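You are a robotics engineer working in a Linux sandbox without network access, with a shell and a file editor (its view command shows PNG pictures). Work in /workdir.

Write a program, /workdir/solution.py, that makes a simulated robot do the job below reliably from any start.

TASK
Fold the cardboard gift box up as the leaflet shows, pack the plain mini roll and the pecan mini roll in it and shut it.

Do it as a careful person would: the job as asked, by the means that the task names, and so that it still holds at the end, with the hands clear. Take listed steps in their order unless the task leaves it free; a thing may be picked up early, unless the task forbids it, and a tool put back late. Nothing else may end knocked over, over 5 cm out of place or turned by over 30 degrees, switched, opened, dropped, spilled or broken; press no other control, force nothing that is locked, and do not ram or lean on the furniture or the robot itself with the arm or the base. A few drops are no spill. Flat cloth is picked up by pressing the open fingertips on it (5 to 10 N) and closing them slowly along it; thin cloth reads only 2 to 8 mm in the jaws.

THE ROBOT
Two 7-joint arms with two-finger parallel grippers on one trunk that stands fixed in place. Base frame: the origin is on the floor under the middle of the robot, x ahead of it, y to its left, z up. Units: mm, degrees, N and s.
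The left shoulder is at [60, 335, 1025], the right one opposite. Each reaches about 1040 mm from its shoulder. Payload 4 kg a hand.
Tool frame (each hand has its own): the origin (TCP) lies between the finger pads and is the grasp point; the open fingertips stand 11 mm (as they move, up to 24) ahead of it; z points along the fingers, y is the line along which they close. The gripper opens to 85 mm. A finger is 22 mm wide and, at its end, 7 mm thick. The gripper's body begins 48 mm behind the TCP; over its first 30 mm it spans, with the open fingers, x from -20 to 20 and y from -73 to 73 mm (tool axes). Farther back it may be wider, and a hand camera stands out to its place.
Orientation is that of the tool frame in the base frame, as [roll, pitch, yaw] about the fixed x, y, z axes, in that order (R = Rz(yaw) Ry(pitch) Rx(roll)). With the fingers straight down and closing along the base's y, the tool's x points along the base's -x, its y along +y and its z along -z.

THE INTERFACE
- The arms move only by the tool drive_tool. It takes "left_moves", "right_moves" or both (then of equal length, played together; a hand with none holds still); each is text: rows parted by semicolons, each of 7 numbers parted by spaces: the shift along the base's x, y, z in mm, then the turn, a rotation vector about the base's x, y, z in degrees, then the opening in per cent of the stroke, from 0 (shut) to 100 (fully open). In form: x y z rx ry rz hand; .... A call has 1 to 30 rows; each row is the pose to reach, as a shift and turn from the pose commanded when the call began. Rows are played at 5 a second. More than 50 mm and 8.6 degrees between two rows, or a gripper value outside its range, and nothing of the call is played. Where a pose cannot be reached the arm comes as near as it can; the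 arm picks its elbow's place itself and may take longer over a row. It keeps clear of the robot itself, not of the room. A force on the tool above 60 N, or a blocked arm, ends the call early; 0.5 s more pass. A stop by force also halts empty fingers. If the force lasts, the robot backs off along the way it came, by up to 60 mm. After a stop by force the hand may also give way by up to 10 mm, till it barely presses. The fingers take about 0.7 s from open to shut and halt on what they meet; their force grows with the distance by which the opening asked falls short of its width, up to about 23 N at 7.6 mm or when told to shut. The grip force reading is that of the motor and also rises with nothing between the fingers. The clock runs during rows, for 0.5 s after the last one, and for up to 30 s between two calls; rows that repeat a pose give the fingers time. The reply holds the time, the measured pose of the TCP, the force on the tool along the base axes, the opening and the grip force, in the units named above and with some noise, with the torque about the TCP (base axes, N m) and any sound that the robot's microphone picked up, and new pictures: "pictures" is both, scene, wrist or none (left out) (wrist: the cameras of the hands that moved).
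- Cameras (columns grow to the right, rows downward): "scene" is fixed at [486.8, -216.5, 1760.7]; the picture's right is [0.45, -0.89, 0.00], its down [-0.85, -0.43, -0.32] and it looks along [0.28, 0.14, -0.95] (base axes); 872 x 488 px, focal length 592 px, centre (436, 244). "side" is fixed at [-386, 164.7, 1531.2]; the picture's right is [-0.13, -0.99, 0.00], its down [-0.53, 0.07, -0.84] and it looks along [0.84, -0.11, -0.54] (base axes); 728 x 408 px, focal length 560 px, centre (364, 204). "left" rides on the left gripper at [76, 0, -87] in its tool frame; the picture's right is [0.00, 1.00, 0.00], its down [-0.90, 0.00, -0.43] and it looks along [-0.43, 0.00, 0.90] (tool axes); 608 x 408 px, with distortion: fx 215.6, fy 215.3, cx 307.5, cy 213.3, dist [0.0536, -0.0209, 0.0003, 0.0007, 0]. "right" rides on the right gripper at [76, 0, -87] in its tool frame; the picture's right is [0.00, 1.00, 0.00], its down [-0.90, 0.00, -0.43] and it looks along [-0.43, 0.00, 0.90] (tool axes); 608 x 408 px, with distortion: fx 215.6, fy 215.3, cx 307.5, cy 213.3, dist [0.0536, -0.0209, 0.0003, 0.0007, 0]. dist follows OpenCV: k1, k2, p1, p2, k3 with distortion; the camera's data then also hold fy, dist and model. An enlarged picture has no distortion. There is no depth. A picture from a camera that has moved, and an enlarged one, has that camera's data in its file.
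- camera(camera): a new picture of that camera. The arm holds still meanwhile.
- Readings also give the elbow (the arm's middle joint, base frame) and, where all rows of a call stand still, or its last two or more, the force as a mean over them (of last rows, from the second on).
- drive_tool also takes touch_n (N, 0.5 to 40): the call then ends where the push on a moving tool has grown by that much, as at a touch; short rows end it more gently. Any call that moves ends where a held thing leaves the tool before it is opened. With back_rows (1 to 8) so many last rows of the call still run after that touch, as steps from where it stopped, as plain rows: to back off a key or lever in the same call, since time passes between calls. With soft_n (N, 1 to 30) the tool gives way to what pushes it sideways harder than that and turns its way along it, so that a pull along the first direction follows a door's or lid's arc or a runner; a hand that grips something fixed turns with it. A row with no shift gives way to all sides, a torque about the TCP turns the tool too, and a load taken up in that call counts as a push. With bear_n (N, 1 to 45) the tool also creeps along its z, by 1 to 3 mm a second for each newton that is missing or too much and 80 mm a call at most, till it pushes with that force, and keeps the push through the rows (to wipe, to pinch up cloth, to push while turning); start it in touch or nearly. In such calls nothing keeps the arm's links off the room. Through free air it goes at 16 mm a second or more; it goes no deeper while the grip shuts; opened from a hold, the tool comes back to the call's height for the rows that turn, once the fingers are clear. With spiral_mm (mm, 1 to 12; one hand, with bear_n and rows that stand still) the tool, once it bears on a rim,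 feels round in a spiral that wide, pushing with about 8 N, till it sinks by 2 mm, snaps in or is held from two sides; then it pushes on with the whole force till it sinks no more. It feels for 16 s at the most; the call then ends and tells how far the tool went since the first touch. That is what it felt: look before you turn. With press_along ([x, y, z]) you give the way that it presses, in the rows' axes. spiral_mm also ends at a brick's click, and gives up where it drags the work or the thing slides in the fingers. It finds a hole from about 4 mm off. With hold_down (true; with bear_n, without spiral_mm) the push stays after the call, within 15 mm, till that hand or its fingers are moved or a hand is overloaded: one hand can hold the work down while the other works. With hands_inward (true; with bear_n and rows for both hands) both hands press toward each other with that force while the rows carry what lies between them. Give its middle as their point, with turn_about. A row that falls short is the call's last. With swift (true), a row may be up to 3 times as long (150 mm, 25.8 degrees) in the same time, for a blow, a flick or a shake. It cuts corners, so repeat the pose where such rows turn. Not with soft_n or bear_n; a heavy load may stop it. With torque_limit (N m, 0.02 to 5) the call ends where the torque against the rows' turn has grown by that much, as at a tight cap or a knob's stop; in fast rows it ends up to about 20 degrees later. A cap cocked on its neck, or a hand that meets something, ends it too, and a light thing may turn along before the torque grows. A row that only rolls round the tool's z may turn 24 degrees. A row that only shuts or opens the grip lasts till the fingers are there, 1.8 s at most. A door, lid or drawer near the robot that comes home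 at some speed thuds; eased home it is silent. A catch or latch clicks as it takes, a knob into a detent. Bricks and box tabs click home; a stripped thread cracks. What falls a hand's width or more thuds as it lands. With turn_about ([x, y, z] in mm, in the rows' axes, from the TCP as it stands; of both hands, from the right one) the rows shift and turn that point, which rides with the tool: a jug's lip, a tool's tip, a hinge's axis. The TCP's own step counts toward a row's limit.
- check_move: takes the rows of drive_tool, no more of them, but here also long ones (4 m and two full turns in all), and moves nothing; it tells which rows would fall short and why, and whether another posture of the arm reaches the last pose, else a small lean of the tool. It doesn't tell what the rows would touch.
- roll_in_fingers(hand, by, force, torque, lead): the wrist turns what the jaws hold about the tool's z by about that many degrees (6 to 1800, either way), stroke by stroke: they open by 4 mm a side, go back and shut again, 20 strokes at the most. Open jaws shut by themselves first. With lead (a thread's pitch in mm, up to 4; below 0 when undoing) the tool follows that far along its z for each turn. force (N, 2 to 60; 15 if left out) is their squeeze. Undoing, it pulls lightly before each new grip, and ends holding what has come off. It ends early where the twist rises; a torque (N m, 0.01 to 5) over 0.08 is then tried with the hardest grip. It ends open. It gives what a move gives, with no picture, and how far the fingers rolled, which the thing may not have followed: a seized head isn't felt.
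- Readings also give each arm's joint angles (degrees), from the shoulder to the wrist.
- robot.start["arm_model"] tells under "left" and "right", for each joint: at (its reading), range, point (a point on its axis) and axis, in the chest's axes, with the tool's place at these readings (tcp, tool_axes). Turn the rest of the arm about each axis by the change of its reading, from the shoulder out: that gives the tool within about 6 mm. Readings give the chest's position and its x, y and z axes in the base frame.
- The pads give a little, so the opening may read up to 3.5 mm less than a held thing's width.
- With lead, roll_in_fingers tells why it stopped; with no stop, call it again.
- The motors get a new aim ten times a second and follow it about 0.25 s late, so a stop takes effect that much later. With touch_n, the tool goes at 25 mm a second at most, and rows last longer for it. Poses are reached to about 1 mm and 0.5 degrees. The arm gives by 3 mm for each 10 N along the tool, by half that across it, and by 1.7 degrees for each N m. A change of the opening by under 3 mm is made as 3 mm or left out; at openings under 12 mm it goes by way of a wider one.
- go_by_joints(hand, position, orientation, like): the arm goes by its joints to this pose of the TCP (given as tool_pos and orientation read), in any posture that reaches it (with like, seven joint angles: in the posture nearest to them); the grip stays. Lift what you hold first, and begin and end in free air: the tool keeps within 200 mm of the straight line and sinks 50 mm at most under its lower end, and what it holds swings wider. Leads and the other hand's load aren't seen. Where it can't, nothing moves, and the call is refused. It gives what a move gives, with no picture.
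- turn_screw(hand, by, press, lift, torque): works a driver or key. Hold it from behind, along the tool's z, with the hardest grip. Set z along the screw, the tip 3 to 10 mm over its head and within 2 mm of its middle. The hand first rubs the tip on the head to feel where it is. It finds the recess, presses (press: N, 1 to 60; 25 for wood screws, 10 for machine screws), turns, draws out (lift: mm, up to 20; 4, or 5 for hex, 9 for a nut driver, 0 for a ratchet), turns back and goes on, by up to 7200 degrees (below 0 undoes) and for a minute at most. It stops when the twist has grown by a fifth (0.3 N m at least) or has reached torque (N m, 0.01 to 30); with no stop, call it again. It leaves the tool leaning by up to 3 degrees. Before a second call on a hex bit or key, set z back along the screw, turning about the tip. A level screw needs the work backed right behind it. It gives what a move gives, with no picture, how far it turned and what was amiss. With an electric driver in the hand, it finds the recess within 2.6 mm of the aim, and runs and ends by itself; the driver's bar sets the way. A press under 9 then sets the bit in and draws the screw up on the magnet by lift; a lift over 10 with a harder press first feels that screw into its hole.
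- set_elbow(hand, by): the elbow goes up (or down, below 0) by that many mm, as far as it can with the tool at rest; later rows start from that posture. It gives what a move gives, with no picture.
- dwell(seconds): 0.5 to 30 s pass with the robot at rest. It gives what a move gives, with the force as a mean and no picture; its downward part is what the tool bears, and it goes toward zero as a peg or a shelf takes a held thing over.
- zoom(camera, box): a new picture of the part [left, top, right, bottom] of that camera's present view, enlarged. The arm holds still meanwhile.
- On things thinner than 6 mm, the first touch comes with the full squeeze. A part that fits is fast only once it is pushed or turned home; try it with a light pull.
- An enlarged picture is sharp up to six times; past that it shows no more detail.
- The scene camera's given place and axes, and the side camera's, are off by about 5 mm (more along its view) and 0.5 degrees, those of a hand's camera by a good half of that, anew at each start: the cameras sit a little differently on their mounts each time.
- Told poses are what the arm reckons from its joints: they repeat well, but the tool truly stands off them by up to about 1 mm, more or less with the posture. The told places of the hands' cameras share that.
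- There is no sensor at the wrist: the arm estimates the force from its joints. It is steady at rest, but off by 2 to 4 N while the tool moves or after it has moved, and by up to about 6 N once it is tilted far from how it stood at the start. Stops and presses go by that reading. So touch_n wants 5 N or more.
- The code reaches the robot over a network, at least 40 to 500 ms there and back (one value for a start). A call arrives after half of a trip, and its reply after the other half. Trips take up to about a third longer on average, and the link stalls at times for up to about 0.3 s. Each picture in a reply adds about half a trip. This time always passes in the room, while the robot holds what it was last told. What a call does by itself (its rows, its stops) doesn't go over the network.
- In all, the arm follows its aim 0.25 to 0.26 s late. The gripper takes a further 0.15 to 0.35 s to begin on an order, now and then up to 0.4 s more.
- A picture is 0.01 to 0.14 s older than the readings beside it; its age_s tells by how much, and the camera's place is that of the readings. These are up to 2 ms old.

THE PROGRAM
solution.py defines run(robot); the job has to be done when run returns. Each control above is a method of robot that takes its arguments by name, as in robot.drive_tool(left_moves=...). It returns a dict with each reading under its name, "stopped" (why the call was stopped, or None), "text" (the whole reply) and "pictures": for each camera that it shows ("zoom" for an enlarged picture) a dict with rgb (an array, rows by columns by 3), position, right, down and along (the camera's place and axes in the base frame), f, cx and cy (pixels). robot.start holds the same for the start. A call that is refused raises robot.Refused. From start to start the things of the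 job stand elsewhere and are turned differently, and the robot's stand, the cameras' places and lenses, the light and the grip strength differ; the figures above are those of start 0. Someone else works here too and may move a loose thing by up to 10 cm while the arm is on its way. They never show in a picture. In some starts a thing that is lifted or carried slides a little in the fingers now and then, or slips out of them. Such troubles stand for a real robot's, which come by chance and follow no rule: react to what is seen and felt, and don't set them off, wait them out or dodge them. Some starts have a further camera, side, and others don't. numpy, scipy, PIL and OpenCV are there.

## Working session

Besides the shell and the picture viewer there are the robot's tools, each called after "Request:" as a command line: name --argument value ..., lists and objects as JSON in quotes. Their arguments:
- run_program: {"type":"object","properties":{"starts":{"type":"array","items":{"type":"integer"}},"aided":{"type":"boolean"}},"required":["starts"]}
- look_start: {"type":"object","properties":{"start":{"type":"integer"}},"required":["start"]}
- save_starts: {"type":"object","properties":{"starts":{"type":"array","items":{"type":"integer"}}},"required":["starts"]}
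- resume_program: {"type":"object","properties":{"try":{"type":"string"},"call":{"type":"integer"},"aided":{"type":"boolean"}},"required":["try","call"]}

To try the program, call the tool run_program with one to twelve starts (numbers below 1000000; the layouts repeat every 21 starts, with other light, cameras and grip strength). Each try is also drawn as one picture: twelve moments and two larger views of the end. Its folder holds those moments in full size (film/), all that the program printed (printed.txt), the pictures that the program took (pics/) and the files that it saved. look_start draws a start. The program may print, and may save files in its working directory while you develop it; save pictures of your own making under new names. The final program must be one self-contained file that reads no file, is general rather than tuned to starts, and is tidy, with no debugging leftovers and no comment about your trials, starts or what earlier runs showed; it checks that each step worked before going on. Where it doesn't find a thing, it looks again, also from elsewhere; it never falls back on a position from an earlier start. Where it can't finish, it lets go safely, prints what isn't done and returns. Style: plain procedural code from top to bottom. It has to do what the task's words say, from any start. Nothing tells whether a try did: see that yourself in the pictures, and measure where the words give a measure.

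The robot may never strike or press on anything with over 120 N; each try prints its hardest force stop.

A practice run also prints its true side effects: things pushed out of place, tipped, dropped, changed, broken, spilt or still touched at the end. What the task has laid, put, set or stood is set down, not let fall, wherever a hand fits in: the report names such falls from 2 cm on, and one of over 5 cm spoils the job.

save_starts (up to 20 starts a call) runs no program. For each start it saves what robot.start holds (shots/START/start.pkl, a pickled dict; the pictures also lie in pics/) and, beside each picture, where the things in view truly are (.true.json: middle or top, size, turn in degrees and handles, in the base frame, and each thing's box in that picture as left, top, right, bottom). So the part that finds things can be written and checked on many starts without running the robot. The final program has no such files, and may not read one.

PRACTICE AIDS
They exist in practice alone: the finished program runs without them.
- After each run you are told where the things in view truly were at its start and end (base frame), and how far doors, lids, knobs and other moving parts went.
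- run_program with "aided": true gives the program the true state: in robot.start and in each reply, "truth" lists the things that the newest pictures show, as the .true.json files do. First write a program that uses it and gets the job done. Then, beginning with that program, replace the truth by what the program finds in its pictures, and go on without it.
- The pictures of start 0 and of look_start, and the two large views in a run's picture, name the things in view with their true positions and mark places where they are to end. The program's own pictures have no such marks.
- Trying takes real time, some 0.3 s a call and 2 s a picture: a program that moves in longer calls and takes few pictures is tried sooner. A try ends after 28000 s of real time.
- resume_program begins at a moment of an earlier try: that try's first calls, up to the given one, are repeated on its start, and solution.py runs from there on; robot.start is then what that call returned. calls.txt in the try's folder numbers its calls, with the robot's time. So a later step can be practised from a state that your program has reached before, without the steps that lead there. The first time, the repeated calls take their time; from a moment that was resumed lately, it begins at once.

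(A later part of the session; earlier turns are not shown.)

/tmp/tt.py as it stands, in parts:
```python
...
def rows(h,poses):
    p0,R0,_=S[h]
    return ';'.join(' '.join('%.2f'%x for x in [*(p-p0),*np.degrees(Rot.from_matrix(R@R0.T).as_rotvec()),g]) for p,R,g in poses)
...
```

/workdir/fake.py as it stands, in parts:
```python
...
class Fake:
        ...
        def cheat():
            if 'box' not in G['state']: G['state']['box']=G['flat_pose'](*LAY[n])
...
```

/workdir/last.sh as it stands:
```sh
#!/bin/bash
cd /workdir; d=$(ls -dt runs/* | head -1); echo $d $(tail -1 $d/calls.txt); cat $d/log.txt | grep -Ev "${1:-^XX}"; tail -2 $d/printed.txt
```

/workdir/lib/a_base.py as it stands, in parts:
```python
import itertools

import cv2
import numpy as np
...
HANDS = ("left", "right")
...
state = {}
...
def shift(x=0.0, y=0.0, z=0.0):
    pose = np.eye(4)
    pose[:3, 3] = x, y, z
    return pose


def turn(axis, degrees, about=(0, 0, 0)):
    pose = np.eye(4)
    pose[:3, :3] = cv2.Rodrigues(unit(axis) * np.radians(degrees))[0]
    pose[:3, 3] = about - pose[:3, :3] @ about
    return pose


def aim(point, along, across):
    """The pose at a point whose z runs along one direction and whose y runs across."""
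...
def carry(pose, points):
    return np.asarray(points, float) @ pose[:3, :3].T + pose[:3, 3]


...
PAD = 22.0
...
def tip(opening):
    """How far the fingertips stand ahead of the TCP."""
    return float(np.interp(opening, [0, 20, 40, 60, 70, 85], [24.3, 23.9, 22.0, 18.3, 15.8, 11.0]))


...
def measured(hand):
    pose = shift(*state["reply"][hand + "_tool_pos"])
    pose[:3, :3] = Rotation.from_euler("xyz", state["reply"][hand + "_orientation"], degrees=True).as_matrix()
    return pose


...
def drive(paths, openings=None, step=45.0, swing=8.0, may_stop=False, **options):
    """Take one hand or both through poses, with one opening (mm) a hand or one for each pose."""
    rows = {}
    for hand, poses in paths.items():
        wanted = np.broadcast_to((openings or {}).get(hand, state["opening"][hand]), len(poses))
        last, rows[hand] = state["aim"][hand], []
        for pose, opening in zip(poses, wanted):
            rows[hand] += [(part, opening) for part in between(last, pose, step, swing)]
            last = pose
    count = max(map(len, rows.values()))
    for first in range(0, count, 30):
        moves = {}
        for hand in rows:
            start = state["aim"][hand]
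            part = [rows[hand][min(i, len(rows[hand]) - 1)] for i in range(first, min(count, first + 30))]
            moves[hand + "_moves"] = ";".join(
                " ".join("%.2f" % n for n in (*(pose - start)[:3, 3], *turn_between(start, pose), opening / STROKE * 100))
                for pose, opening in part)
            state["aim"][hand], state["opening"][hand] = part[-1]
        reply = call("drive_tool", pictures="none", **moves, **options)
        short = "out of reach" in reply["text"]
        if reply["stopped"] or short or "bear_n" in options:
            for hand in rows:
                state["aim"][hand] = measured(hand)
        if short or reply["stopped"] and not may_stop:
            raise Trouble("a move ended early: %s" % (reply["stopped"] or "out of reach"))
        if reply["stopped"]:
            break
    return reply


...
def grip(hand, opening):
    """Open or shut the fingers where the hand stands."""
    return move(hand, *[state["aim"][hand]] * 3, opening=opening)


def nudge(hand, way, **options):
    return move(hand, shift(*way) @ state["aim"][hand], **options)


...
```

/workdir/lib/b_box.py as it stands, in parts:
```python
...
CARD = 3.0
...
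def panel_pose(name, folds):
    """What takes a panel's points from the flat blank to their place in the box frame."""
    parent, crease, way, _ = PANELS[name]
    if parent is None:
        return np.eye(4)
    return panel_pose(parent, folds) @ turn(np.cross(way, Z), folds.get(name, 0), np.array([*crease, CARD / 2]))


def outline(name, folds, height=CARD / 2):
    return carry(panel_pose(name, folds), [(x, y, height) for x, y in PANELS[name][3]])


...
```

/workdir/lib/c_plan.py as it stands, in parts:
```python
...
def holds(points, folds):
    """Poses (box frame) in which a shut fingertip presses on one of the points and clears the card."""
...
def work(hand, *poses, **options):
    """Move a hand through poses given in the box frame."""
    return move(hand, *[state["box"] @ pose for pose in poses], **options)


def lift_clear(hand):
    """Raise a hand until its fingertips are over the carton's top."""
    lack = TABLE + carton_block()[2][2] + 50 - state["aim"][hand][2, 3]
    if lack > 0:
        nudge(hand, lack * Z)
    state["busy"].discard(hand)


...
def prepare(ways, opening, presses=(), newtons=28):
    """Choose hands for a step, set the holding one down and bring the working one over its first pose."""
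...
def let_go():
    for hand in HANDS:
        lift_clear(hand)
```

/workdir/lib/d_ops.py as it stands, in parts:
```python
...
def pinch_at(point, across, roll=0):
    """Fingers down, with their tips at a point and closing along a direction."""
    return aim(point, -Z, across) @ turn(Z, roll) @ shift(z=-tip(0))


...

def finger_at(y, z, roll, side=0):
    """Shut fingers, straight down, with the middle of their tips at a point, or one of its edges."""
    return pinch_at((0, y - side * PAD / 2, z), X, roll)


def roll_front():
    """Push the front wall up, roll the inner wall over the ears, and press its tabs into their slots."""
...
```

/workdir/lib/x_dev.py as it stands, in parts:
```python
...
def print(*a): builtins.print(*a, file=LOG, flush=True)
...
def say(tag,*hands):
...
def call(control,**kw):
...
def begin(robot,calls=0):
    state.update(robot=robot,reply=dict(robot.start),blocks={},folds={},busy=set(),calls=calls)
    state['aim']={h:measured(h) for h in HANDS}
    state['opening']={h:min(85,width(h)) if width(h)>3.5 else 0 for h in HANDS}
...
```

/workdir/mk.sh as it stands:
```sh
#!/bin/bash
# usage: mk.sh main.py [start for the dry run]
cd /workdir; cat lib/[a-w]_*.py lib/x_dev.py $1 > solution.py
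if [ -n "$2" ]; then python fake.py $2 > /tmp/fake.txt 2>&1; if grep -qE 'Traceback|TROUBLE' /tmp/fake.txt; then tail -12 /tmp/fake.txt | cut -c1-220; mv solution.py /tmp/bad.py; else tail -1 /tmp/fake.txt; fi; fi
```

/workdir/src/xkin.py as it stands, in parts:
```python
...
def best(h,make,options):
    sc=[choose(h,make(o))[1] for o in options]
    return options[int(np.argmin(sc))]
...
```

View /workdir/my/leaf.png

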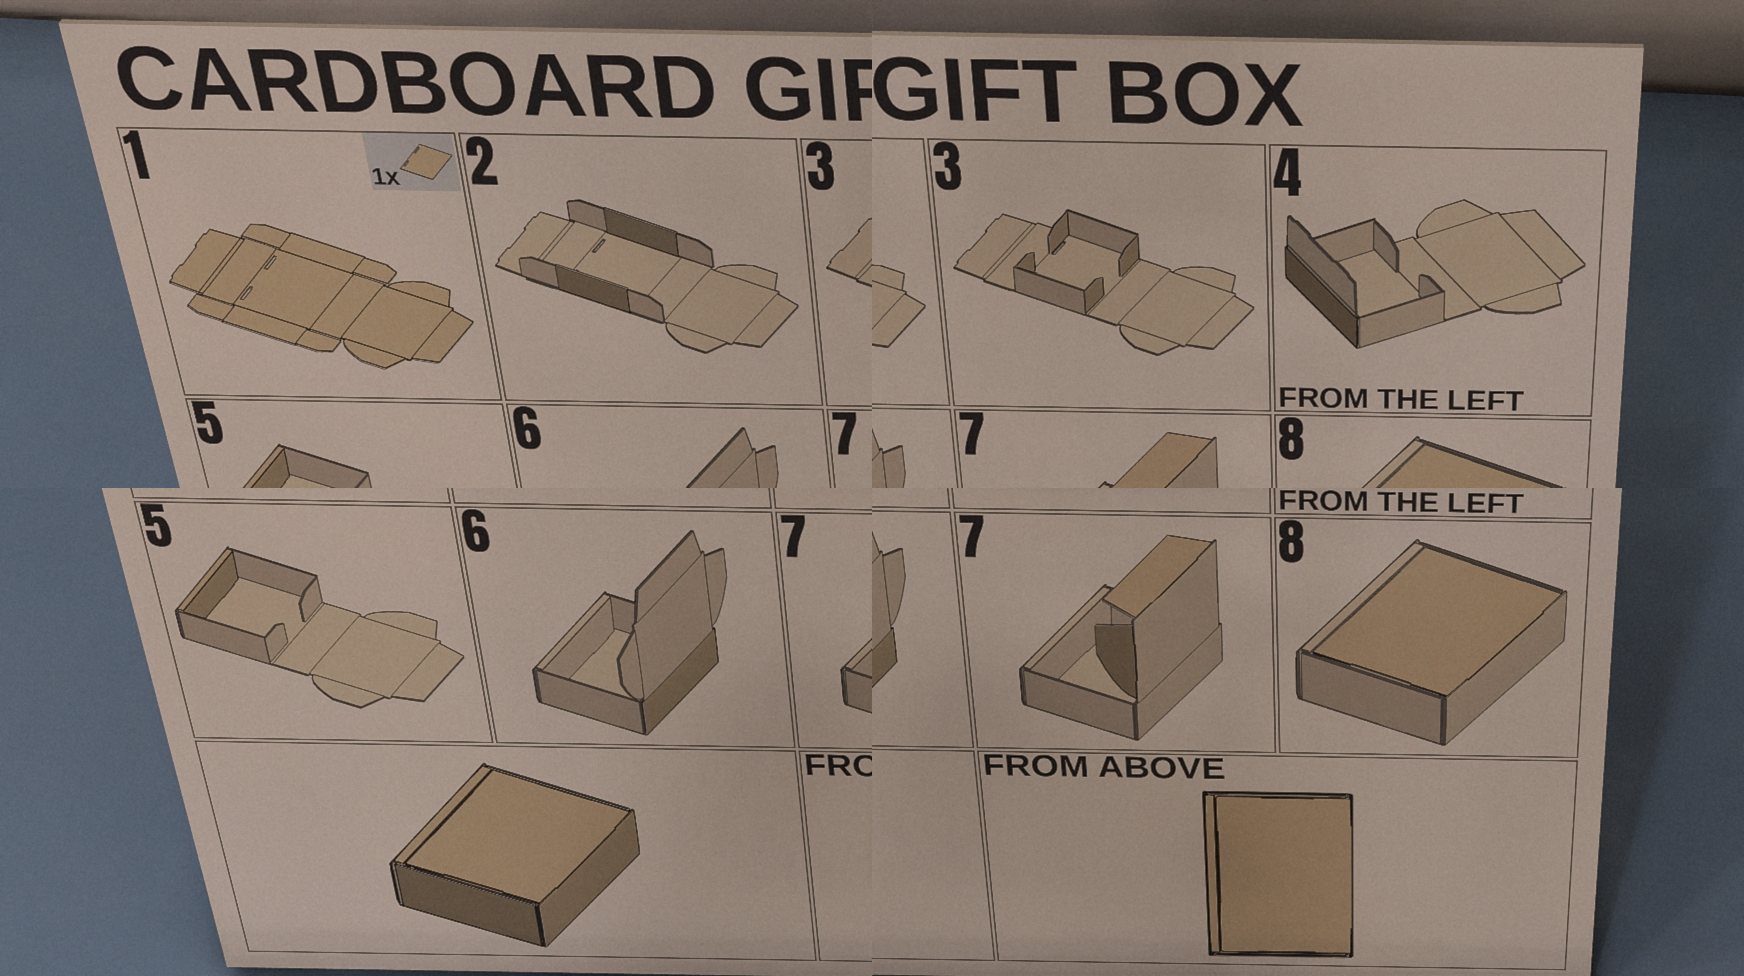

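```bash
cd /workdir; python - <<'E'
s=open('lib/d_ops.py').read()
i=s.index('def finger_at')
s=s[:i]+'''def roll_front(crease=True):
    """Push the front wall up, roll the inner wall over the ears, and press its tabs into their slots."""
    def jaws(roll, outer, inner, z):
        """Fingers down, with the faces of their pads at two places across the wall and their tips at a height."""
        return aim((0, (outer + inner) / 2, z + tip(inner - outer)), -Z, Y) @ turn(Z, roll), inner - outer

    def behind_edge(roll, angle, back=0):
        edge = outline("inner wall", {"front wall": angle})[1]
        return jaws(roll, edge[1] + 1 - back, edge[1] + 71 - back, edge[2] - 13)

    def creased(roll, angle, tilt):
        hinge = np.array([0, -61.6, 57.1])
        way = outline("inner wall", {"front wall": angle})[0] * [0, 1, 1] - hinge
        return shift(*way) @ turn(X, -tilt, hinge) @ jaws(roll, -61.6, -61.6, 74)[0], 0

    def on_face(roll, front, top, inner, radius, outer=None):
        folds = {"front wall": front, "wall top": top, "inner wall": inner}
        point = carry(panel_pose("inner wall", folds), (0, -117.2 - radius, 0))
        face = point[1] + 1 - 3.5 * (1 + np.clip((180 - front - top - inner) / 20, -1, 1))
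        return jaws(roll, face - 48 if outer is None else outer, face, point[2])

    def strokes(roll):
        start = state["folds"]["front wall"]
        if not crease:
            edges = [outline("inner wall", {"front wall": a})[1] for a in [start, *np.linspace(start, 88, 10)]]
            edges[0][1] -= 14
            return [[jaws(roll, e[1] - 52, e[1] - 4, e[2] - 13) for e in edges],
                    [on_face(roll, 90, t, i, 33) for t, i in [(15, 2), (30, 4), (45, 7), (60, 10), (75, 13), (85, 18)]],
                    [on_face(roll, 90, t, i, 33, o) for t, i, o in [(88, 28, -70), (90, 35, -67), (90, 42, -65), (92, 49, -64), (92, 56, -63)]],
                    [on_face(roll, 90, t, i, 33, -63) for t, i in [(90, 63), (88, 70), (86, 77), (84, 84)]],
                    [(jaws(roll, -58.3, -58.3, 20)[0], 0)] * 4]
        return [[behind_edge(roll, start, 14)] + [behind_edge(roll, a) for a in np.linspace(start, 88, 10)],
                [jaws(roll, -63.1, -63.1 + o, z) for o, z in zip(np.linspace(65, 15, 6), np.linspace(88, 74, 6))] + [creased(roll, 90, 0)] * 3,
                [creased(roll, a, t) for a, t in zip(np.linspace(90, 20, 10), np.linspace(0, 20, 10))],
                [creased(roll, 20, 20)] * 15,
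                [creased(roll, a, t) for a, t in zip(np.linspace(20, 45, 5), np.linspace(20, 0, 5))] + [(creased(roll, 45, 0)[0], 48)] * 3,
                [jaws(roll, -125, -77, 105), jaws(roll, -175, -127, 105), jaws(roll, -175, -127, 76)],
                [on_face(roll, f, 3, 50, 33) for f in np.linspace(45, 90, 6)],
                [on_face(roll, 90, t, i, 33) for t, i in [(5, 60), (7, 70), (9, 80), (11, 90)]],
                [on_face(roll, 90, t, i, 33, o) for t, i, o in [(14, 98, -72), (20, 104, -68), (28, 108, -65), (36, 110, -64), (44, 112, -63)]],
                [on_face(roll, 90, t, i, 33, -63) for t, i in [(50, 112), (55, 112), (60, 112)]],
                [(jaws(roll, -58.3, -58.3, 22)[0], 0)] * 4]

    ways = {(x, roll): [shift(x) @ pose for stroke in strokes(roll) for pose, _ in stroke] for x in (0,) for roll in (0, 180)}
    openings = [opening for stroke in strokes(0) for _, opening in stroke]
    hand, (x, roll) = prepare(ways, openings, holds([(0, 48, CARD)], state["folds"]), 30)
    for k, stroke in enumerate(strokes(roll)):
        work(hand, *[shift(x) @ pose for pose, _ in stroke], opening=[opening for _, opening in stroke])
        say('s%d' % k, hand)
    nudge(hand, -10 * Z, step=2); say('push', hand)
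    grip(hand, 30); say('open', hand)
    state["folds"].update({"front wall": 90, "wall top": 86, "inner wall": 94})
    let_go()
    say('done')
'''
open('lib/d_ops.py','w').write(s)
E
cat > src/e20.py <<'E'
def run(robot):
    begin(robot,95); state['folds']={'left side':89,'right side':90,'left front ear':86,'right front ear':86,'left back ear':86,'right back ear':86,'front wall':22}; cheat()
    roll_front(False); cheat()
E
./mk.sh src/e20.py; cat fake.py | head -60
```

```text
import sys,pickle,runpy,time,numpy as np,os
from scipy.spatial.transform import Rotation as Rot
class Fake:
    class Refused(Exception): pass
    def __init__(s,n):
        s.start=pickle.load(open(f'/workdir/shots/{n}/start.pkl','rb')); s.r={k:v for k,v in s.start.items() if k!='pictures'}; s.n=0; s.t=0
        s.r['text']=''; s.r['stopped']=None
        for h in ('left','right'): s.r[h+'_elbow']=[0,0,3000]
    def drive_tool(s,**kw):
        s.n+=1
        for h in ('left','right'):
            if h+'_moves' in kw:
                R=np.array([[float(x) for x in r.split()] for r in kw[h+'_moves'].split(';')]); assert len(R)<=30
                A=np.vstack([np.zeros(7),R]); assert np.linalg.norm(np.diff(A[:,:3],axis=0),axis=1).max()<50
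                Q=Rot.from_rotvec(A[:,3:6],degrees=True); assert np.degrees((Q[1:]*Q[:-1].inv()).magnitude()).max()<8.6
                assert 0<=R[:,6].min() and R[:,6].max()<=100
                s.r[h+'_tool_pos']=list(s.r[h+'_tool_pos']+R[-1,:3]); s.r[h+'_orientation']=list((Q[-1]*Rot.from_euler('xyz',s.r[h+'_orientation'],degrees=True)).as_euler('xyz',degrees=True))
                s.r[h+'_grip_width']=R[-1,6]*.85; k=len(R)
        s.t+=k*.2+.8; s.r['time']=s.t
        return dict(s.r)
    def dwell(s,seconds): s.t+=seconds; return dict(s.r)
    def camera(s,**kw): return dict(s.r)
    def set_elbow(s,**kw): return dict(s.r)
LAY={0:(560.8,26.2,11.6),1:(534,-49,59.2),2:(637,271,52.1),3:(614,179,-163.4),4:(583,-18,-170.3),5:(642,236,158.4),6:(546,-10,-107.1),7:(532,-80,37.2),8:(606,230,-175.5),9:(453,-201,-27.8),10:(529,321,42.2),11:(402,-216,151.4),12:(559,88,93),13:(612,59,28.8),14:(439,-251,37.6),15:(645,218,-157),16:(577.8,218.5,-132.1),17:(582,95,68.8),18:(488,153,57.6),19:(697,270,47.4),20:(571,162,12.1)}
if __name__=='__main__':
    os.chdir('/tmp')
    for n in map(int,sys.argv[1:]):
        G={}; exec(compile(open('/workdir/solution.py').read(),'solution.py','exec'),G)
        def cheat():
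            if 'box' not in G['state']: G['state']['box']=G['flat_pose'](*LAY[n])
        G['cheat']=cheat; G['say']=lambda *a:None; G['print']=print
        r=Fake(n); t=time.time()
        try: G['run'](r)
        except G['Trouble'] as e: print('TROUBLE',e)
        print('start',n,'calls',r.n,'sim',round(r.t),'cpu %.1f'%(time.time()-t))
```

Request:
resume_program --try "036_start9" --call 95 --aided true

```text
start 9: the program crashed; ended at 228 s after 8 calls; force stops 0; side effects: gift box is still touched; gift box front is still touched; gift box inner is still touched; picture: runs/041_start9/film.png
truly, at the start (base frame, mm): cardboard gift box middle [453.0, -201.0, 741.0], turned -28.0 degrees; plain mini roll middle [692.0, -737.0, 767.0], turned 148.0 degrees; cardboard gift box inside top [453.0, -199.0, 743.0], turned -28.0 degrees; pecan mini roll middle [557.0, -652.0, 767.0], turned 148.0 degrees; cardboard gift box left back ear middle [397.0, -74.0, 741.0], turned to 0.0 degrees (shut 90.0, open 0.0); cardboard gift box left lid wing middle [446.0, -5.0, 741.0], turned to 0.0 degrees (shut 90.0, open 0.0); cardboard gift box left side middle [356.0, -150.0, 741.0], turned to 0.0 degrees (shut 90.0, open 0.0); cardboard gift box back wall middle [493.0, -124.0, 741.0], turned to -0.0 degrees (shut 90.0, open 0.0); cardboard gift box lid middle [531.0, -53.0, 741.0], turned to -0.0 degrees (shut 90.0, open 0.0); cardboard gift box lid flap middle [566.0, 15.0, 741.0], turned to 0.0 degrees (shut 90.0, open 0.0); cardboard gift box inner wall middle [387.0, -326.0, 741.0], turned to -0.0 degrees (shut 90.0, open 0.0); cardboard gift box left front ear middle [316.0, -227.0, 741.0], turned to -0.0 degrees (shut 90.0, open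 0.0); cardboard gift box wall top middle [399.0, -302.0, 741.0], turned to -0.0 degrees (shut 90.0, open 0.0); cardboard gift box right lid wing middle [618.0, -95.0, 741.0], turned to 0.0 degrees (shut 90.0, open 0.0); cardboard gift box front wall middle [412.0, -277.0, 741.0], turned to -0.0 degrees (shut 90.0, open 0.0); cardboard gift box right back ear middle [588.0, -175.0, 741.0], turned to 0.0 degrees (shut 90.0, open 0.0)
truly, at the end (base frame, mm): cardboard gift box middle [454.0, -209.0, 741.0], turned -29.0 degrees; plain mini roll middle [692.0, -737.0, 767.0], turned 148.0 degrees; cardboard gift box inside top [455.0, -207.0, 743.0], turned -29.0 degrees; pecan mini roll middle [557.0, -652.0, 767.0], turned 148.0 degrees; cardboard gift box wall top middle [425.0, -260.0, 790.0], turned to 96.4 degrees (shut 90.0, open 0.0); cardboard gift box inner wall middle [434.0, -244.0, 771.0], turned to 45.1 degrees (shut 90.0, open 0.0); cardboard gift box front wall middle [424.0, -263.0, 766.0], turned to 88.9 degrees (shut 90.0, open 0.0); cardboard gift box back wall middle [496.0, -134.0, 742.0], turned to 0.0 degrees (shut 90.0, open 0.0); cardboard gift box right back ear middle [533.0, -185.0, 766.0], turned to 86.9 degrees (shut 90.0, open 0.0); cardboard gift box left back ear middle [434.0, -129.0, 766.0], turned to 86.9 degrees (shut 90.0, open 0.0); cardboard gift box left front ear middle [378.0, -233.0, 766.0], turned to 89.6 degrees (shut 90.0, open 0.0); cardboard gift box right front ear middle [473.0, -287.0, 766.0], turned to 89.6 degrees (shut 90.0, open 0.0); cardboard gift box left side middle [381.0, -168.0, 766.0], turned to 90.0 degrees (shut 90.0, open 0.0); cardboard gift box right side middle [527.0, -250.0, 766.0], turned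 to 90.0 degrees (shut 90.0, open 0.0); cardboard gift box lid middle [536.0, -63.0, 742.0], turned to -0.0 degrees (shut 90.0, open 0.0); cardboard gift box right lid wing middle [622.0, -108.0, 742.0], turned to 0.1 degrees (shut 90.0, open 0.0)
truly, parts that move: cardboard gift box left back ear turns from 90 (shut) to 0 (open) degrees: 0 at the start, 0 to 86.9 on the way, 86.9 at the end; cardboard gift box left lid wing turns from 90 (shut) to 0 (open) degrees: 0 at the start, 0 to 0.1 on the way, 0.1 at the end; cardboard gift box left side turns from 90 (shut) to 0 (open) degrees: 0 at the start, 0 to 90 on the way, 90 at the end; cardboard gift box back wall turns from 90 (shut) to 0 (open) degrees: -0 at the start, -0 to 0.2 on the way, 0 at the end; cardboard gift box lid turns from 90 (shut) to 0 (open) degrees: -0 at the start, -0.1 to -0 on the way, -0 at the end; cardboard gift box lid flap turns from 90 (shut) to 0 (open) degrees: 0 at the start, 0 to 0 on the way, 0 at the end; cardboard gift box inner wall turns from 90 (shut) to 0 (open) degrees: -0 at the start, -0 to 45.2 on the way, 45.1 at the end; cardboard gift box left front ear turns from 90 (shut) to 0 (open) degrees: -0 at the start, -0 to 90 on the way, 89.6 at the end
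Traceback (most recent call last):
  File "solution.py", line 674, in run
    roll_front(False); cheat()
    ~~~~~~~~~~^^^^^^^
  File "solution.py", line 606, in roll_front
    work(hand, *[shift(x) @ pose for pose, _ in stroke], opening=[opening for _, opening in stroke])
    ~~~~^^^^^^^^^^^^^^^^^^^^^^^^^^^^^^^^^^^^^^^^^^^^^^^^^^^^^^^^^^^^^^^^^^^^^^^^^^^^^^^^^^^^^^^^^^^^
  File "solution.py", line 404, in work
    return move(hand, *[state["box"] @ pose for pose in poses], **options)
  File "solution.py", line 223, in move
    return drive({hand: poses}, None if opening is None else {hand: opening}, **options)
  File "solution.py", line 216, in drive
    raise Trouble("a move ended early: %s" % (reply["stopped"] or "out of reach"))
<run_path>.Trouble: a move ended early: stopped in row 5 (right hand): the held thing left the tool; the commanded pose is now the measured one
```

```bash
cd /workdir; ./last.sh
```

```text
runs/041_start9 103 228.0 s drive_tool
PLAN cost 2.0 right (0, 180) [[-0.0, -0.7, -0.7], [0.0, 57.4, 28.0]]
s0 #101 | r[  0. -93. 110.] e[ 0.1  0.2 -1.1] F[-0.8 -1.2 -1.8] w48.0 | box[ 2. -0.  1.] y0 t0 IW=7 RBE=87 LBE=87 WT=8 FW=86 RS=89 LS=89 LFE=89 RFE=89
s1 #102 | r[  0. -45.  66.] e[0.4 1.4 0.4] F[-3.1  0.9  3.9] w49.6 | box[ 2. -0.  1.] y0 t0 WT=86 IW=11 FW=90
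    STOP stopped in row 5 (right hand): the held thing left the tool; the commanded pose is now the measured 
    raise Trouble("a move ended early: %s" % (reply["stopped"] or "out of reach"))
<run_path>.Trouble: a move ended early: stopped in row 5 (right hand): the held thing left the tool; the commanded pose is now the measured one
```

```bash
cd /workdir; python - <<'E'
s=open('lib/a_base.py').read()
s=s.replace('''    count = max(map(len, rows.values()))
    for first in range(0, count, 30):
''','''    count, first = max(map(len, rows.values())), 0
    while first < count:
''')
s=s.replace('''        if short or reply["stopped"] and not may_stop:
''','''        brushed = re.match(r"stopped in row (\\d+).*left the tool", reply["stopped"] or "")
        first += int(brushed[1]) if brushed else 30
        if brushed and not may_stop:
            continue
        if short or reply["stopped"] and not may_stop:
''')
s=s.replace('import itertools\n','import itertools\nimport re\n')
open('lib/a_base.py','w').write(s)
E
./mk.sh src/e20.py
```

```text
(no output)
```

Request:
resume_program --try "036_start9" --call 95 --aided true

```text
start 9: the program ran to its end; ended at 238 s after 14 calls; force stops 0; side effects: none; picture: runs/042_start9/film.png
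truly, at the start (base frame, mm): cardboard gift box middle [453.0, -201.0, 741.0], turned -28.0 degrees; plain mini roll middle [692.0, -737.0, 767.0], turned 148.0 degrees; cardboard gift box inside top [453.0, -199.0, 743.0], turned -28.0 degrees; pecan mini roll middle [557.0, -652.0, 767.0], turned 148.0 degrees; cardboard gift box left back ear middle [397.0, -74.0, 741.0], turned to 0.0 degrees (shut 90.0, open 0.0); cardboard gift box left lid wing middle [446.0, -5.0, 741.0], turned to 0.0 degrees (shut 90.0, open 0.0); cardboard gift box left side middle [356.0, -150.0, 741.0], turned to 0.0 degrees (shut 90.0, open 0.0); cardboard gift box back wall middle [493.0, -124.0, 741.0], turned to -0.0 degrees (shut 90.0, open 0.0); cardboard gift box lid middle [531.0, -53.0, 741.0], turned to -0.0 degrees (shut 90.0, open 0.0); cardboard gift box lid flap middle [566.0, 15.0, 741.0], turned to 0.0 degrees (shut 90.0, open 0.0); cardboard gift box inner wall middle [387.0, -326.0, 741.0], turned to -0.0 degrees (shut 90.0, open 0.0); cardboard gift box left front ear middle [316.0, -227.0, 741.0], turned to -0.0 degrees (shut 90.0, open 0.0); cardboard gift box wall top middle [399.0, -302.0, 741.0], turned to -0.0 degrees (shut 90.0, open 0.0); cardboard gift box right lid wing middle [618.0, -95.0, 741.0], turned to 0.0 degrees (shut 90.0, open 0.0); cardboard gift box front wall middle [412.0, -277.0, 741.0], turned to -0.0 degrees (shut 90.0, open 0.0); cardboard gift box right back ear middle [588.0, -175.0, 741.0], turned to 0.0 degrees (shut 90.0, open 0.0)
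truly, at the end (base frame, mm): cardboard gift box middle [453.0, -208.0, 742.0], turned -29.0 degrees; plain mini roll middle [692.0, -737.0, 767.0], turned 148.0 degrees; cardboard gift box inside top [454.0, -206.0, 743.0], turned -29.0 degrees; pecan mini roll middle [557.0, -652.0, 767.0], turned 148.0 degrees; cardboard gift box inner wall middle [418.0, -271.0, 802.0], turned to 33.4 degrees (shut 90.0, open 0.0); cardboard gift box wall top middle [408.0, -288.0, 783.0], turned to 55.3 degrees (shut 90.0, open 0.0); cardboard gift box front wall middle [415.0, -275.0, 761.0], turned to 50.4 degrees (shut 90.0, open 0.0); cardboard gift box right front ear middle [472.0, -286.0, 766.0], turned to 87.2 degrees (shut 90.0, open 0.0); cardboard gift box left back ear middle [433.0, -128.0, 766.0], turned to 86.5 degrees (shut 90.0, open 0.0); cardboard gift box left front ear middle [376.0, -233.0, 766.0], turned to 87.3 degrees (shut 90.0, open 0.0); cardboard gift box right back ear middle [532.0, -183.0, 766.0], turned to 86.5 degrees (shut 90.0, open 0.0); cardboard gift box back wall middle [495.0, -132.0, 742.0], turned to 0.1 degrees (shut 90.0, open 0.0); cardboard gift box left side middle [380.0, -167.0, 766.0], turned to 89.7 degrees (shut 90.0, open 0.0); cardboard gift box right side middle [526.0, -249.0, 766.0], turned to 90.0 degrees (shut 90.0, open 0.0); cardboard gift box lid middle [535.0, -62.0, 742.0], turned to -0.2 degrees (shut 90.0, open 0.0); cardboard gift box left lid wing middle [451.0, -12.0, 742.0], turned to 0.1 degrees (shut 90.0, open 0.0)
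truly, parts that move: cardboard gift box left back ear turns from 90 (shut) to 0 (open) degrees: 0 at the start, 0 to 86.9 on the way, 86.5 at the end; cardboard gift box left lid wing turns from 90 (shut) to 0 (open) degrees: 0 at the start, 0 to 0.1 on the way, 0.1 at the end; cardboard gift box left side turns from 90 (shut) to 0 (open) degrees: 0 at the start, 0 to 90 on the way, 89.7 at the end; cardboard gift box back wall turns from 90 (shut) to 0 (open) degrees: -0 at the start, -0 to 0.3 on the way, 0.1 at the end; cardboard gift box lid turns from 90 (shut) to 0 (open) degrees: -0 at the start, -0.2 to -0 on the way, -0.2 at the end; cardboard gift box lid flap turns from 90 (shut) to 0 (open) degrees: 0 at the start, 0 to 0 on the way, 0 at the end; cardboard gift box inner wall turns from 90 (shut) to 0 (open) degrees: -0 at the start, -0 to 62.6 on the way, 33.4 at the end; cardboard gift box left front ear turns from 90 (shut) to 0 (open) degrees: -0 at the start, -0 to 90 on the way, 87.3 at the end
```

```bash
cd /workdir; ./last.sh
```

```text
runs/042_start9 109 237.4 s drive_tool
PLAN cost 2.0 right (0, 180) [[-0.0, -0.7, -0.7], [0.0, 57.4, 28.0]]
s0 #101 | r[  0. -93. 111.] e[0.  0.  0.2] F[-0.8 -1.2 -1.2] w47.7 | box[ 2. -1.  1.] y0 t0 IW=7 RBE=87 LBE=87 WT=7 FW=88 RS=89 LS=89 LFE=89 RFE=89
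s1 #102 | r[  1. -46.  67.] e[0.8 1.2 1.4] F[-1.   0.2  2.4] w49.6 | box[ 2. -1.  1.] y0 t0 WT=85 IW=12 FW=90
s2 #103 | r[  1. -48.  50.] e[1.1 0.7 4. ] F[-1.1 -2.1  7.6] w29.4 | box[ 2. -1.  1.] y0 t0 WT=98 IW=39 LS=90
s3 #104 | r[  1. -53.  46.] e[1.3 1.2 3.2] F[-2.8 -0.4  5.5] w20.8 | box[ 2. -1.  1.] y0 t0 IW=59
s4 #105 | r[  1. -55.  47.] e[1.3 3.5 2.5] F[-1.2  3.   1.8] w19.5 | box[ 2. -1.  1.] y0 t0 WT=97 IW=62 FW=89
push #106 | r[  1. -55.  47.] e[ 1.4  3.5 12.4] F[-5.9 -0.1 24.6] w19.5 | box[ 2. -1.  1.] y0 t0
open #107 | r[  3. -54.  47.] e[ 2.5  4.2 12.6] F[ 0.2  2.7 -0.8] w30.7 | box[ 2. -1.  1.] y0 t0 WT=94 IW=52
done #109 | box[ 1. -1.  2.] y0 t0 IW=33 WT=55 FW=50 RFE=87 LFE=87
```

```bash
cd /workdir; sed -i 's/roll_front(False)/roll_front(True)/' src/e20.py; ./mk.sh src/e20.py
```

```text
(no output)
```

Request:
resume_program --try "036_start9" --call 95 --aided true

```text
start 9: the program ran to its end; ended at 255 s after 21 calls; force stops 0; side effects: gift box front is still touched; gift box inner is still touched; picture: runs/043_start9/film.png
truly, at the start (base frame, mm): cardboard gift box middle [453.0, -201.0, 741.0], turned -28.0 degrees; plain mini roll middle [692.0, -737.0, 767.0], turned 148.0 degrees; cardboard gift box inside top [453.0, -199.0, 743.0], turned -28.0 degrees; pecan mini roll middle [557.0, -652.0, 767.0], turned 148.0 degrees; cardboard gift box left back ear middle [397.0, -74.0, 741.0], turned to 0.0 degrees (shut 90.0, open 0.0); cardboard gift box left lid wing middle [446.0, -5.0, 741.0], turned to 0.0 degrees (shut 90.0, open 0.0); cardboard gift box left side middle [356.0, -150.0, 741.0], turned to 0.0 degrees (shut 90.0, open 0.0); cardboard gift box back wall middle [493.0, -124.0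, 741.0], turned to -0.0 degrees (shut 90.0, open 0.0); cardboard gift box lid middle [531.0, -53.0, 741.0], turned to -0.0 degrees (shut 90.0, open 0.0); cardboard gift box lid flap middle [566.0, 15.0, 741.0], turned to 0.0 degrees (shut 90.0, open 0.0); cardboard gift box inner wall middle [387.0, -326.0, 741.0], turned to -0.0 degrees (shut 90.0, open 0.0); cardboard gift box left front ear middle [316.0, -227.0, 741.0], turned to -0.0 degrees (shut 90.0, open 0.0); cardboard gift box wall top middle [399.0, -302.0, 741.0], turned to -0.0 degrees (shut 90.0, open 0.0); cardboard gift box right lid wing middle [618.0, -95.0, 741.0], turned to 0.0 degrees (shut 90.0, open 0.0); cardboard gift box front wall middle [412.0, -277.0, 741.0], turned to -0.0 degrees (shut 90.0, open 0.0); cardboard gift box right back ear middle [588.0, -175.0, 741.0], turned to 0.0 degrees (shut 90.0, open 0.0)
truly, at the end (base frame, mm): cardboard gift box middle [445.0, -221.0, 786.0], turned -29.0 degrees; plain mini roll middle [692.0, -737.0, 767.0], turned 148.0 degrees; cardboard gift box inside top [446.0, -220.0, 787.0], turned -29.0 degrees; pecan mini roll middle [557.0, -652.0, 767.0], turned 148.0 degrees; cardboard gift box inner wall middle [427.0, -254.0, 831.0], turned to 110.7 degrees (shut 90.0, open 0.0); cardboard gift box wall top middle [420.0, -267.0, 849.0], turned to 30.2 degrees (shut 90.0, open 0.0); cardboard gift box front wall middle [418.0, -271.0, 823.0], turned to 85.8 degrees (shut 90.0, open 0.0); cardboard gift box left front ear middle [372.0, -240.0, 822.0], turned to 89.3 degrees (shut 90.0, open 0.0); cardboard gift box right front ear middle [468.0, -294.0, 822.0], turned to 89.4 degrees (shut 90.0, open 0.0); cardboard gift box left back ear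 middle [427.0, -138.0, 797.0], turned to 86.7 degrees (shut 90.0, open 0.0); cardboard gift box right back ear middle [526.0, -194.0, 797.0], turned to 86.6 degrees (shut 90.0, open 0.0); cardboard gift box back wall middle [487.0, -148.0, 769.0], turned to 1.6 degrees (shut 90.0, open 0.0); cardboard gift box left side middle [374.0, -176.0, 810.0], turned to 89.6 degrees (shut 90.0, open 0.0); cardboard gift box right side middle [521.0, -258.0, 810.0], turned to 89.7 degrees (shut 90.0, open 0.0); cardboard gift box lid middle [526.0, -78.0, 756.0], turned to 1.5 degrees (shut 90.0, open 0.0); cardboard gift box left lid wing middle [442.0, -28.0, 756.0], turned to 0.1 degrees (shut 90.0, open 0.0)
truly, parts that move: cardboard gift box left back ear turns from 90 (shut) to 0 (open) degrees: 0 at the start, 0 to 86.9 on the way, 86.7 at the end; cardboard gift box left lid wing turns from 90 (shut) to 0 (open) degrees: 0 at the start, 0 to 0.1 on the way, 0.1 at the end; cardboard gift box left side turns from 90 (shut) to 0 (open) degrees: 0 at the start, 0 to 89.6 on the way, 89.6 at the end; cardboard gift box back wall turns from 90 (shut) to 0 (open) degrees: -0 at the start, -0 to 1.6 on the way, 1.6 at the end; cardboard gift box lid turns from 90 (shut) to 0 (open) degrees: -0 at the start, -0.2 to 1.5 on the way, 1.5 at the end; cardboard gift box lid flap turns from 90 (shut) to 0 (open) degrees: 0 at the start, 0 to 0 on the way, 0 at the end; cardboard gift box inner wall turns from 90 (shut) to 0 (open) degrees: -0 at the start, -0.3 to 136.9 on the way, 110.7 at the end; cardboard gift box left front ear turns from 90 (shut) to 0 (open) degrees: -0 at the start, -0 to 90 on the way, 89.3 at the end
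```

```bash
cd /workdir; ./last.sh
```

```text
runs/043_start9 116 255.3 s drive_tool
PLAN cost 1.7 right (0, 0) [[-0.0, -0.7, -0.7], [0.0, 57.4, 28.0]]
s0 #102 | r[ -0. -30. 106.] e[-0.4 -0.5  0.3] F[-0.4 -0.8 -1. ] w70.4 | box[ 2. -1.  1.] y0 t0 IW=6 LBE=87 RBE=87 WT=7 FW=83 LFE=89 LS=89 RS=89 RFE=89
s1 #103 | r[ -0. -62.  99.] e[-0.1 -0.7  0.6] F[-2.8 -1.6  0.5] w2.9 | box[ 2. -1.  1.] y0 t0 IW=-0 WT=2 FW=89
s2 #104 | r[   0. -100.   60.] e[ 0.  -0.4  0.9] F[-3.9 -0.9  3.7] w2.9 | box[ 2. -1.  1.] y0 t0 IW=78 WT=12 FW=19 LFE=87 RFE=87
s3 #105 | r[   0. -100.   60.] e[ 0.1 -0.5  0.9] F[-2.3 -0.6  3.3] w2.9 | box[ 2. -1.  1.] y0 t0 IW=80 WT=10
s4 #106 | r[   0. -101.   82.] e[ 0.3 -0.2  0.5] F[-2.5 -0.5 -0.9] w48.0 | box[ 2. -1.  1.] y0 t0 IW=44 WT=1 FW=44
s5 #107 | r[  -0. -152.   96.] e[-0.  -0.6 -0. ] F[-2.2  0.3 -0.4] w48.0 | box[ 3. -1.  1.] y0 t0
s6 #108 | r[  0. -66.  98.] e[ 0.  -0.2 -0.5] F[-1.1 -0.5 -0.2] w47.7 | box[ 3. -1.  1.] y0 t0 IW=54 WT=4 FW=88 LFE=89 RFE=89
s7 #109 | r[  0. -53.  73.] e[ 0.1 -0.3  0.7] F[-0.9 -0.6  4.1] w48.3 | box[ 3. -1.  1.] y0 t0 WT=12 IW=88 FW=90
s8 #110 | r[  0. -53.  53.] e[ 0.1 -0.7  3.4] F[-2. -2.  8.] w21.1 | box[ 3. -1.  1.] y0 t0 IW=137
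s9 #111 | r[  1. -54.  49.] e[0.6 1.8 4. ] F[-2.9  2.6  8.4] w18.9 | box[ 3. -1.  1.] y0 t0 WT=22 IW=134
s10 #112 | r[  1. -55.  49.] e[0.6 3.  2.7] F[-1.8  4.9  4.7] w16.0 | box[ 3. -1.  1.] y0 t0 WT=30 IW=132
push #113 | r[  1. -57.  45.] e[1.  1.1 8.4] F[-3.2 -1.5 18.8] w12.5 | box[ 3. -1.  1.] y0 t0 WT=46 IW=126
open #114 | r[  2. -57.  44.] e[2.1 1.3 7.4] F[-0.5  2.9 -0.4] w30.4 | box[ 3. -1.  1.] y0 t0 WT=36 IW=119 FW=89
done #116 | box[  1. -16.  46.] y0 t12 IW=111 WT=30 FW=86 BW=2 LID=2
```

```bash
cd /workdir; python - <<'E'
s=open('lib/d_ops.py').read()
i=s.index('def roll_front')
s=s[:i]+'''def jaws(outer, inner, z):
    """Fingers down, with the faces of their pads at two places along the box and their tips at a height."""
    return aim((0, (outer + inner) / 2, z + tip(inner - outer)), -Z, Y), inner - outer


def play(strokes, presses=(), newtons=28, places=(0,)):
    """Work through strokes, each a list of poses with their openings, with the hand that does it best."""
    steps = [step for stroke in strokes for step in stroke]
    ways = {(x, roll): [shift(x) @ pose @ turn(Z, roll) for pose, _ in steps] for x in places for roll in (0, 180)}
    hand, (x, roll) = prepare(ways, [opening for _, opening in steps], presses, newtons)
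    for k, stroke in enumerate(strokes):
        work(hand, *[shift(x) @ pose @ turn(Z, roll) for pose, _ in stroke], opening=[opening for _, opening in stroke])
        say('s%d' % k, hand)
    return hand


def crease_inner_wall():
    """Push the front wall up, pinch the inner wall and bend its crease, so that it gives before the one below."""
    def behind_edge(angle, back=0):
        edge = outline("inner wall", {"front wall": angle})[1]
        return jaws(edge[1] + 1 - back, edge[1] + 71 - back, edge[2] - 13)

    def pinched(angle, tilt):
        hinge = np.array([0, -61.6, 57.1])
        way = outline("inner wall", {"front wall": angle})[0] * [0, 1, 1] - hinge
        return shift(*way) @ turn(X, -tilt, hinge) @ jaws(-61.6, -61.6, 74)[0], 0

    start = state["folds"]["front wall"]
    play([[behind_edge(start, 14)] + [behind_edge(angle) for angle in np.linspace(start, 88, 10)],
          [jaws(-63.1, -63.1 + gap, z) for gap, z in np.linspace((65, 88), (15, 74), 6)] + [pinched(90, 0)] * 3,
          [pinched(*step) for step in np.linspace((90, 0), (20, 20), 10)] + [pinched(20, 20)] * 15,
          [pinched(*step) for step in np.linspace((20, 20), (45, 0), 5)] + [(pinched(45, 0)[0], 48)] * 3],
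         holds([(0, 48, CARD)], state["folds"]), 30)
    state["folds"].update({"front wall": 44, "inner wall": 44})
    let_go()


def roll_front():
    """Roll the inner wall over the ears with the side of a finger, and press its tabs home with the knuckle."""
    def on_face(front, top, inner, radius, lean=0, push=(0, 0)):
        point = carry(panel_pose("inner wall", {"front wall": front, "wall top": top, "inner wall": inner}),
                      (0, -117.2 - radius, 0))
        edge = np.clip((180 - front - top - inner) / 20, -1, 1) * PAD / 2
        return shift(0, *push) @ turn(X, lean, point) @ pinch_at(point - edge * Y, X), 0

    start = state["folds"]["front wall"]
    play([[on_face(start - 12, 0, 44, 33)] + [on_face(front, 3, 50, 33) for front in np.linspace(start, 90, 6)],
          [on_face(90, *step) for step in np.linspace((5, 60, 34), (11, 100, 38), 5)],
          [on_face(90, top, inner, r, lean, (-push, 0)) for top, inner, r, lean, push in np.linspace((12, 108, 38, 0, 0), (22, 136, 40, 20, 3), 6)],
          [on_face(90, 25, 135, 42.5, 18, (-4, -down)) for down in (2, 4, 6, 8)],
          [on_face(90, top, inner, 42.5, lean, (-5, -8)) for top, inner, lean in np.linspace((35, 129, 14), (70, 110, -1), 6)],
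          [on_face(90, 90, 90, 42.5, -2, (-6, -down)) for down in (7, 8, 9, 10, 11, 12)],
          [on_face(90, 90, 90, 42.5, 0, (-3, 0)), on_face(90, 90, 90, 42.5, 0, (14, 3))]],
         holds([(0, 48, CARD)], state["folds"]), 36)
    state["folds"].update({"front wall": 90, "wall top": 86, "inner wall": 94})
    let_go()
    say('done')
'''
open('lib/d_ops.py','w').write(s)
s=open('lib/c_plan.py').read()
s=s.replace('''    for hand in HANDS:
        lift_clear(hand)''','''    for hand in sorted(HANDS, key=lambda hand: hand == state.get("held", [None])[0]):
        lift_clear(hand)''')
open('lib/c_plan.py','w').write(s)
E
sed -i 's/roll_front(True); cheat()/crease_inner_wall(); cheat(); roll_front(); cheat()/' src/e20.py; ./mk.sh src/e20.py 9
```

```text
start 9 calls 29 sim 69 cpu 0.2
```

Request:
resume_program --try "036_start9" --call 95 --aided true

```text
start 9: the program ran to its end; ended at 271 s after 27 calls; force stops 0; side effects: none; picture: runs/044_start9/film.png
truly, at the start (base frame, mm): cardboard gift box middle [453.0, -201.0, 741.0], turned -28.0 degrees; plain mini roll middle [692.0, -737.0, 767.0], turned 148.0 degrees; cardboard gift box inside top [453.0, -199.0, 743.0], turned -28.0 degrees; pecan mini roll middle [557.0, -652.0, 767.0], turned 148.0 degrees; cardboard gift box left back ear middle [397.0, -74.0, 741.0], turned to 0.0 degrees (shut 90.0, open 0.0); cardboard gift box left lid wing middle [446.0, -5.0, 741.0], turned to 0.0 degrees (shut 90.0, open 0.0); cardboard gift box left side middle [356.0, -150.0, 741.0], turned to 0.0 degrees (shut 90.0, open 0.0); cardboard gift box back wall middle [493.0, -124.0, 741.0], turned to -0.0 degrees (shut 90.0, open 0.0); cardboard gift box lid middle [531.0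, -53.0, 741.0], turned to -0.0 degrees (shut 90.0, open 0.0); cardboard gift box lid flap middle [566.0, 15.0, 741.0], turned to 0.0 degrees (shut 90.0, open 0.0); cardboard gift box inner wall middle [387.0, -326.0, 741.0], turned to -0.0 degrees (shut 90.0, open 0.0); cardboard gift box left front ear middle [316.0, -227.0, 741.0], turned to -0.0 degrees (shut 90.0, open 0.0); cardboard gift box wall top middle [399.0, -302.0, 741.0], turned to -0.0 degrees (shut 90.0, open 0.0); cardboard gift box right lid wing middle [618.0, -95.0, 741.0], turned to 0.0 degrees (shut 90.0, open 0.0); cardboard gift box front wall middle [412.0, -277.0, 741.0], turned to -0.0 degrees (shut 90.0, open 0.0); cardboard gift box right back ear middle [588.0, -175.0, 741.0], turned to 0.0 degrees (shut 90.0, open 0.0)
truly, at the end (base frame, mm): cardboard gift box middle [454.0, -210.0, 741.0], turned -29.0 degrees; plain mini roll middle [692.0, -737.0, 767.0], turned 148.0 degrees; cardboard gift box inside top [455.0, -209.0, 743.0], turned -29.0 degrees; pecan mini roll middle [557.0, -652.0, 767.0], turned 148.0 degrees; cardboard gift box inner wall middle [419.0, -273.0, 798.0], turned to 75.5 degrees (shut 90.0, open 0.0); cardboard gift box wall top middle [409.0, -291.0, 783.0], turned to 24.9 degrees (shut 90.0, open 0.0); cardboard gift box left back ear middle [435.0, -131.0, 766.0], turned to 86.8 degrees (shut 90.0, open 0.0); cardboard gift box front wall middle [417.0, -277.0, 761.0], turned to 51.5 degrees (shut 90.0, open 0.0); cardboard gift box right back ear middle [533.0, -186.0, 766.0], turned to 86.8 degrees (shut 90.0, open 0.0); cardboard gift box left front ear middle [378.0, -235.0, 766.0], turned to 87.4 degrees (shut 90.0, open 0.0); cardboard gift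 box right front ear middle [473.0, -289.0, 766.0], turned to 87.7 degrees (shut 90.0, open 0.0); cardboard gift box back wall middle [497.0, -135.0, 742.0], turned to 0.1 degrees (shut 90.0, open 0.0); cardboard gift box left side middle [381.0, -169.0, 766.0], turned to 90.1 degrees (shut 90.0, open 0.0); cardboard gift box right side middle [527.0, -252.0, 766.0], turned to 90.5 degrees (shut 90.0, open 0.0); cardboard gift box lid middle [537.0, -65.0, 742.0], turned to -0.1 degrees (shut 90.0, open 0.0); cardboard gift box left lid wing middle [453.0, -14.0, 742.0], turned to 0.1 degrees (shut 90.0, open 0.0)
truly, parts that move: cardboard gift box left back ear turns from 90 (shut) to 0 (open) degrees: 0 at the start, 0 to 86.9 on the way, 86.8 at the end; cardboard gift box left lid wing turns from 90 (shut) to 0 (open) degrees: 0 at the start, 0 to 0.1 on the way, 0.1 at the end; cardboard gift box left side turns from 90 (shut) to 0 (open) degrees: 0 at the start, 0 to 90.5 on the way, 90.1 at the end; cardboard gift box back wall turns from 90 (shut) to 0 (open) degrees: -0 at the start, -0 to 0.5 on the way, 0.1 at the end; cardboard gift box lid turns from 90 (shut) to 0 (open) degrees: -0 at the start, -0.3 to -0 on the way, -0.1 at the end; cardboard gift box lid flap turns from 90 (shut) to 0 (open) degrees: 0 at the start, 0 to 0 on the way, 0 at the end; cardboard gift box inner wall turns from 90 (shut) to 0 (open) degrees: -0 at the start, -1.5 to 138.6 on the way, 75.5 at the end; cardboard gift box left front ear turns from 90 (shut) to 0 (open) degrees: -0 at the start, -0 to 90 on the way, 87.4 at the end
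```

```bash
cd /workdir; ./last.sh
```

```text
runs/044_start9 122 270.9 s drive_tool
PLAN cost 1.7 right (0, 0) [[-0.0, -0.7, -0.7], [0.0, 57.4, 28.0]]
s0 #102 | r[  1. -29. 107.] e[ 0.9 -0.1  0.6] F[-2.4 -2.5 -0.9] w70.4 | box[ 2. -1.  1.] y0 t0 IW=6 RBE=87 LBE=87 WT=7 FW=84 LFE=89 RS=89 LS=89 RFE=89
s1 #103 | r[  1. -62. 100.] e[ 0.7 -0.3  1.3] F[-2.4 -1.4  0.8] w3.2 | box[ 2. -1.  1.] y0 t0 IW=-2 WT=2 FW=90
s2 #104 | r[   0. -100.   60.] e[ 0.4 -0.6  1.1] F[-1.  -0.1  1.7] w3.2 | box[ 2. -1.  1.] y0 t0 IW=80 WT=11 FW=19 LFE=87 RFE=87
s3 #105 | r[   0. -100.   82.] e[0.1 0.7 0.1] F[-0.8  1.2 -0.6] w48.0 | box[ 2. -1.  1.] y0 t0 IW=43 WT=1 FW=44
PLAN cost 3.9 right (0, 180) [[-0.0, -0.7, -0.7], [0.0, 57.4, 28.0]]
s0 #114 | r[ -0. -47. 103.] e[-0.3  0.2  0.3] F[-1.5 -0.2  0.6] w0.0 | box[ 2. -2.  1.] y0 t0 IW=54 WT=4 FW=88 LFE=89 RFE=89
s1 #115 | r[  0. -12.  70.] e[0.1 1.3 0.8] F[-3.2 -0.9  2.9] w0.0 | box[ 2. -2.  1.] y0 t0 IW=96 WT=12 FW=90
s2 #116 | r[ -0. -40.  48.] e[-0.2  4.1  1.1] F[-1.1  9.6  0.6] w0.0 | box[ 2. -2.  1.] y0 t0 IW=139 WT=13
s3 #117 | r[  0. -39.  39.] e[0.3 5.  3.8] F[-1.3  9.3 10.1] w0.0 | box[ 3. -3.  1.] y0 t0 IW=135 WT=22
s4 #118 | r[  0. -41.  28.] e[0.4 6.2 1.9] F[-2.2 10.   4.3] w0.0 | box[ 3. -3.  1.] y0 t0 IW=127 WT=47 LS=90 RS=90
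s5 #119 | r[  0. -43.  26.] e[0.4 5.1 6.5] F[-3.4  7.1 14.5] w0.0 | box[ 3. -4.  1.] y0 t0 IW=124 WT=52
s6 #120 | r[ -0. -28.  35.] e[-0.4  0.5 -0.1] F[-2.5  2.4 -0.9] w0.0 | box[ 3. -4.  1.] y0 t0 IW=117 FW=88 WT=37
done #122 | box[ 1. -1.  1.] y0 t0 IW=76 WT=25 FW=52 LFE=87 RFE=88
```

```bash
cd /workdir; ls runs/044_start9/film; cat > src/e21.py <<'E'
def run(robot):
    begin(robot,119); state['folds']={}; cheat()
    r=call('camera',camera='left'); 
    P=r['pictures']['left']; p=measured('right')[:3,3]-P['position']
    x=P['cx']+P['f']*(p@P['right'])/(p@P['along']); y=P['cy']+P['f']*(p@P['down'])/(p@P['along'])
    print(x,y,list(state['reply']['pictures']))
    call('zoom',camera='left',box=[int(x-90),int(max(0,y-80)),int(x+90),int(y+50)])
    r=call('camera',camera='right')
E
./mk.sh src/e21.py
```

```text
00_208s.png
01_208s.png
02_219s.png
03_219s.png
04_231s.png
05_231s.png
06_244s.png
07_244s.png
08_258s.png
09_258s.png
10_271s.png
11_271s.png
```

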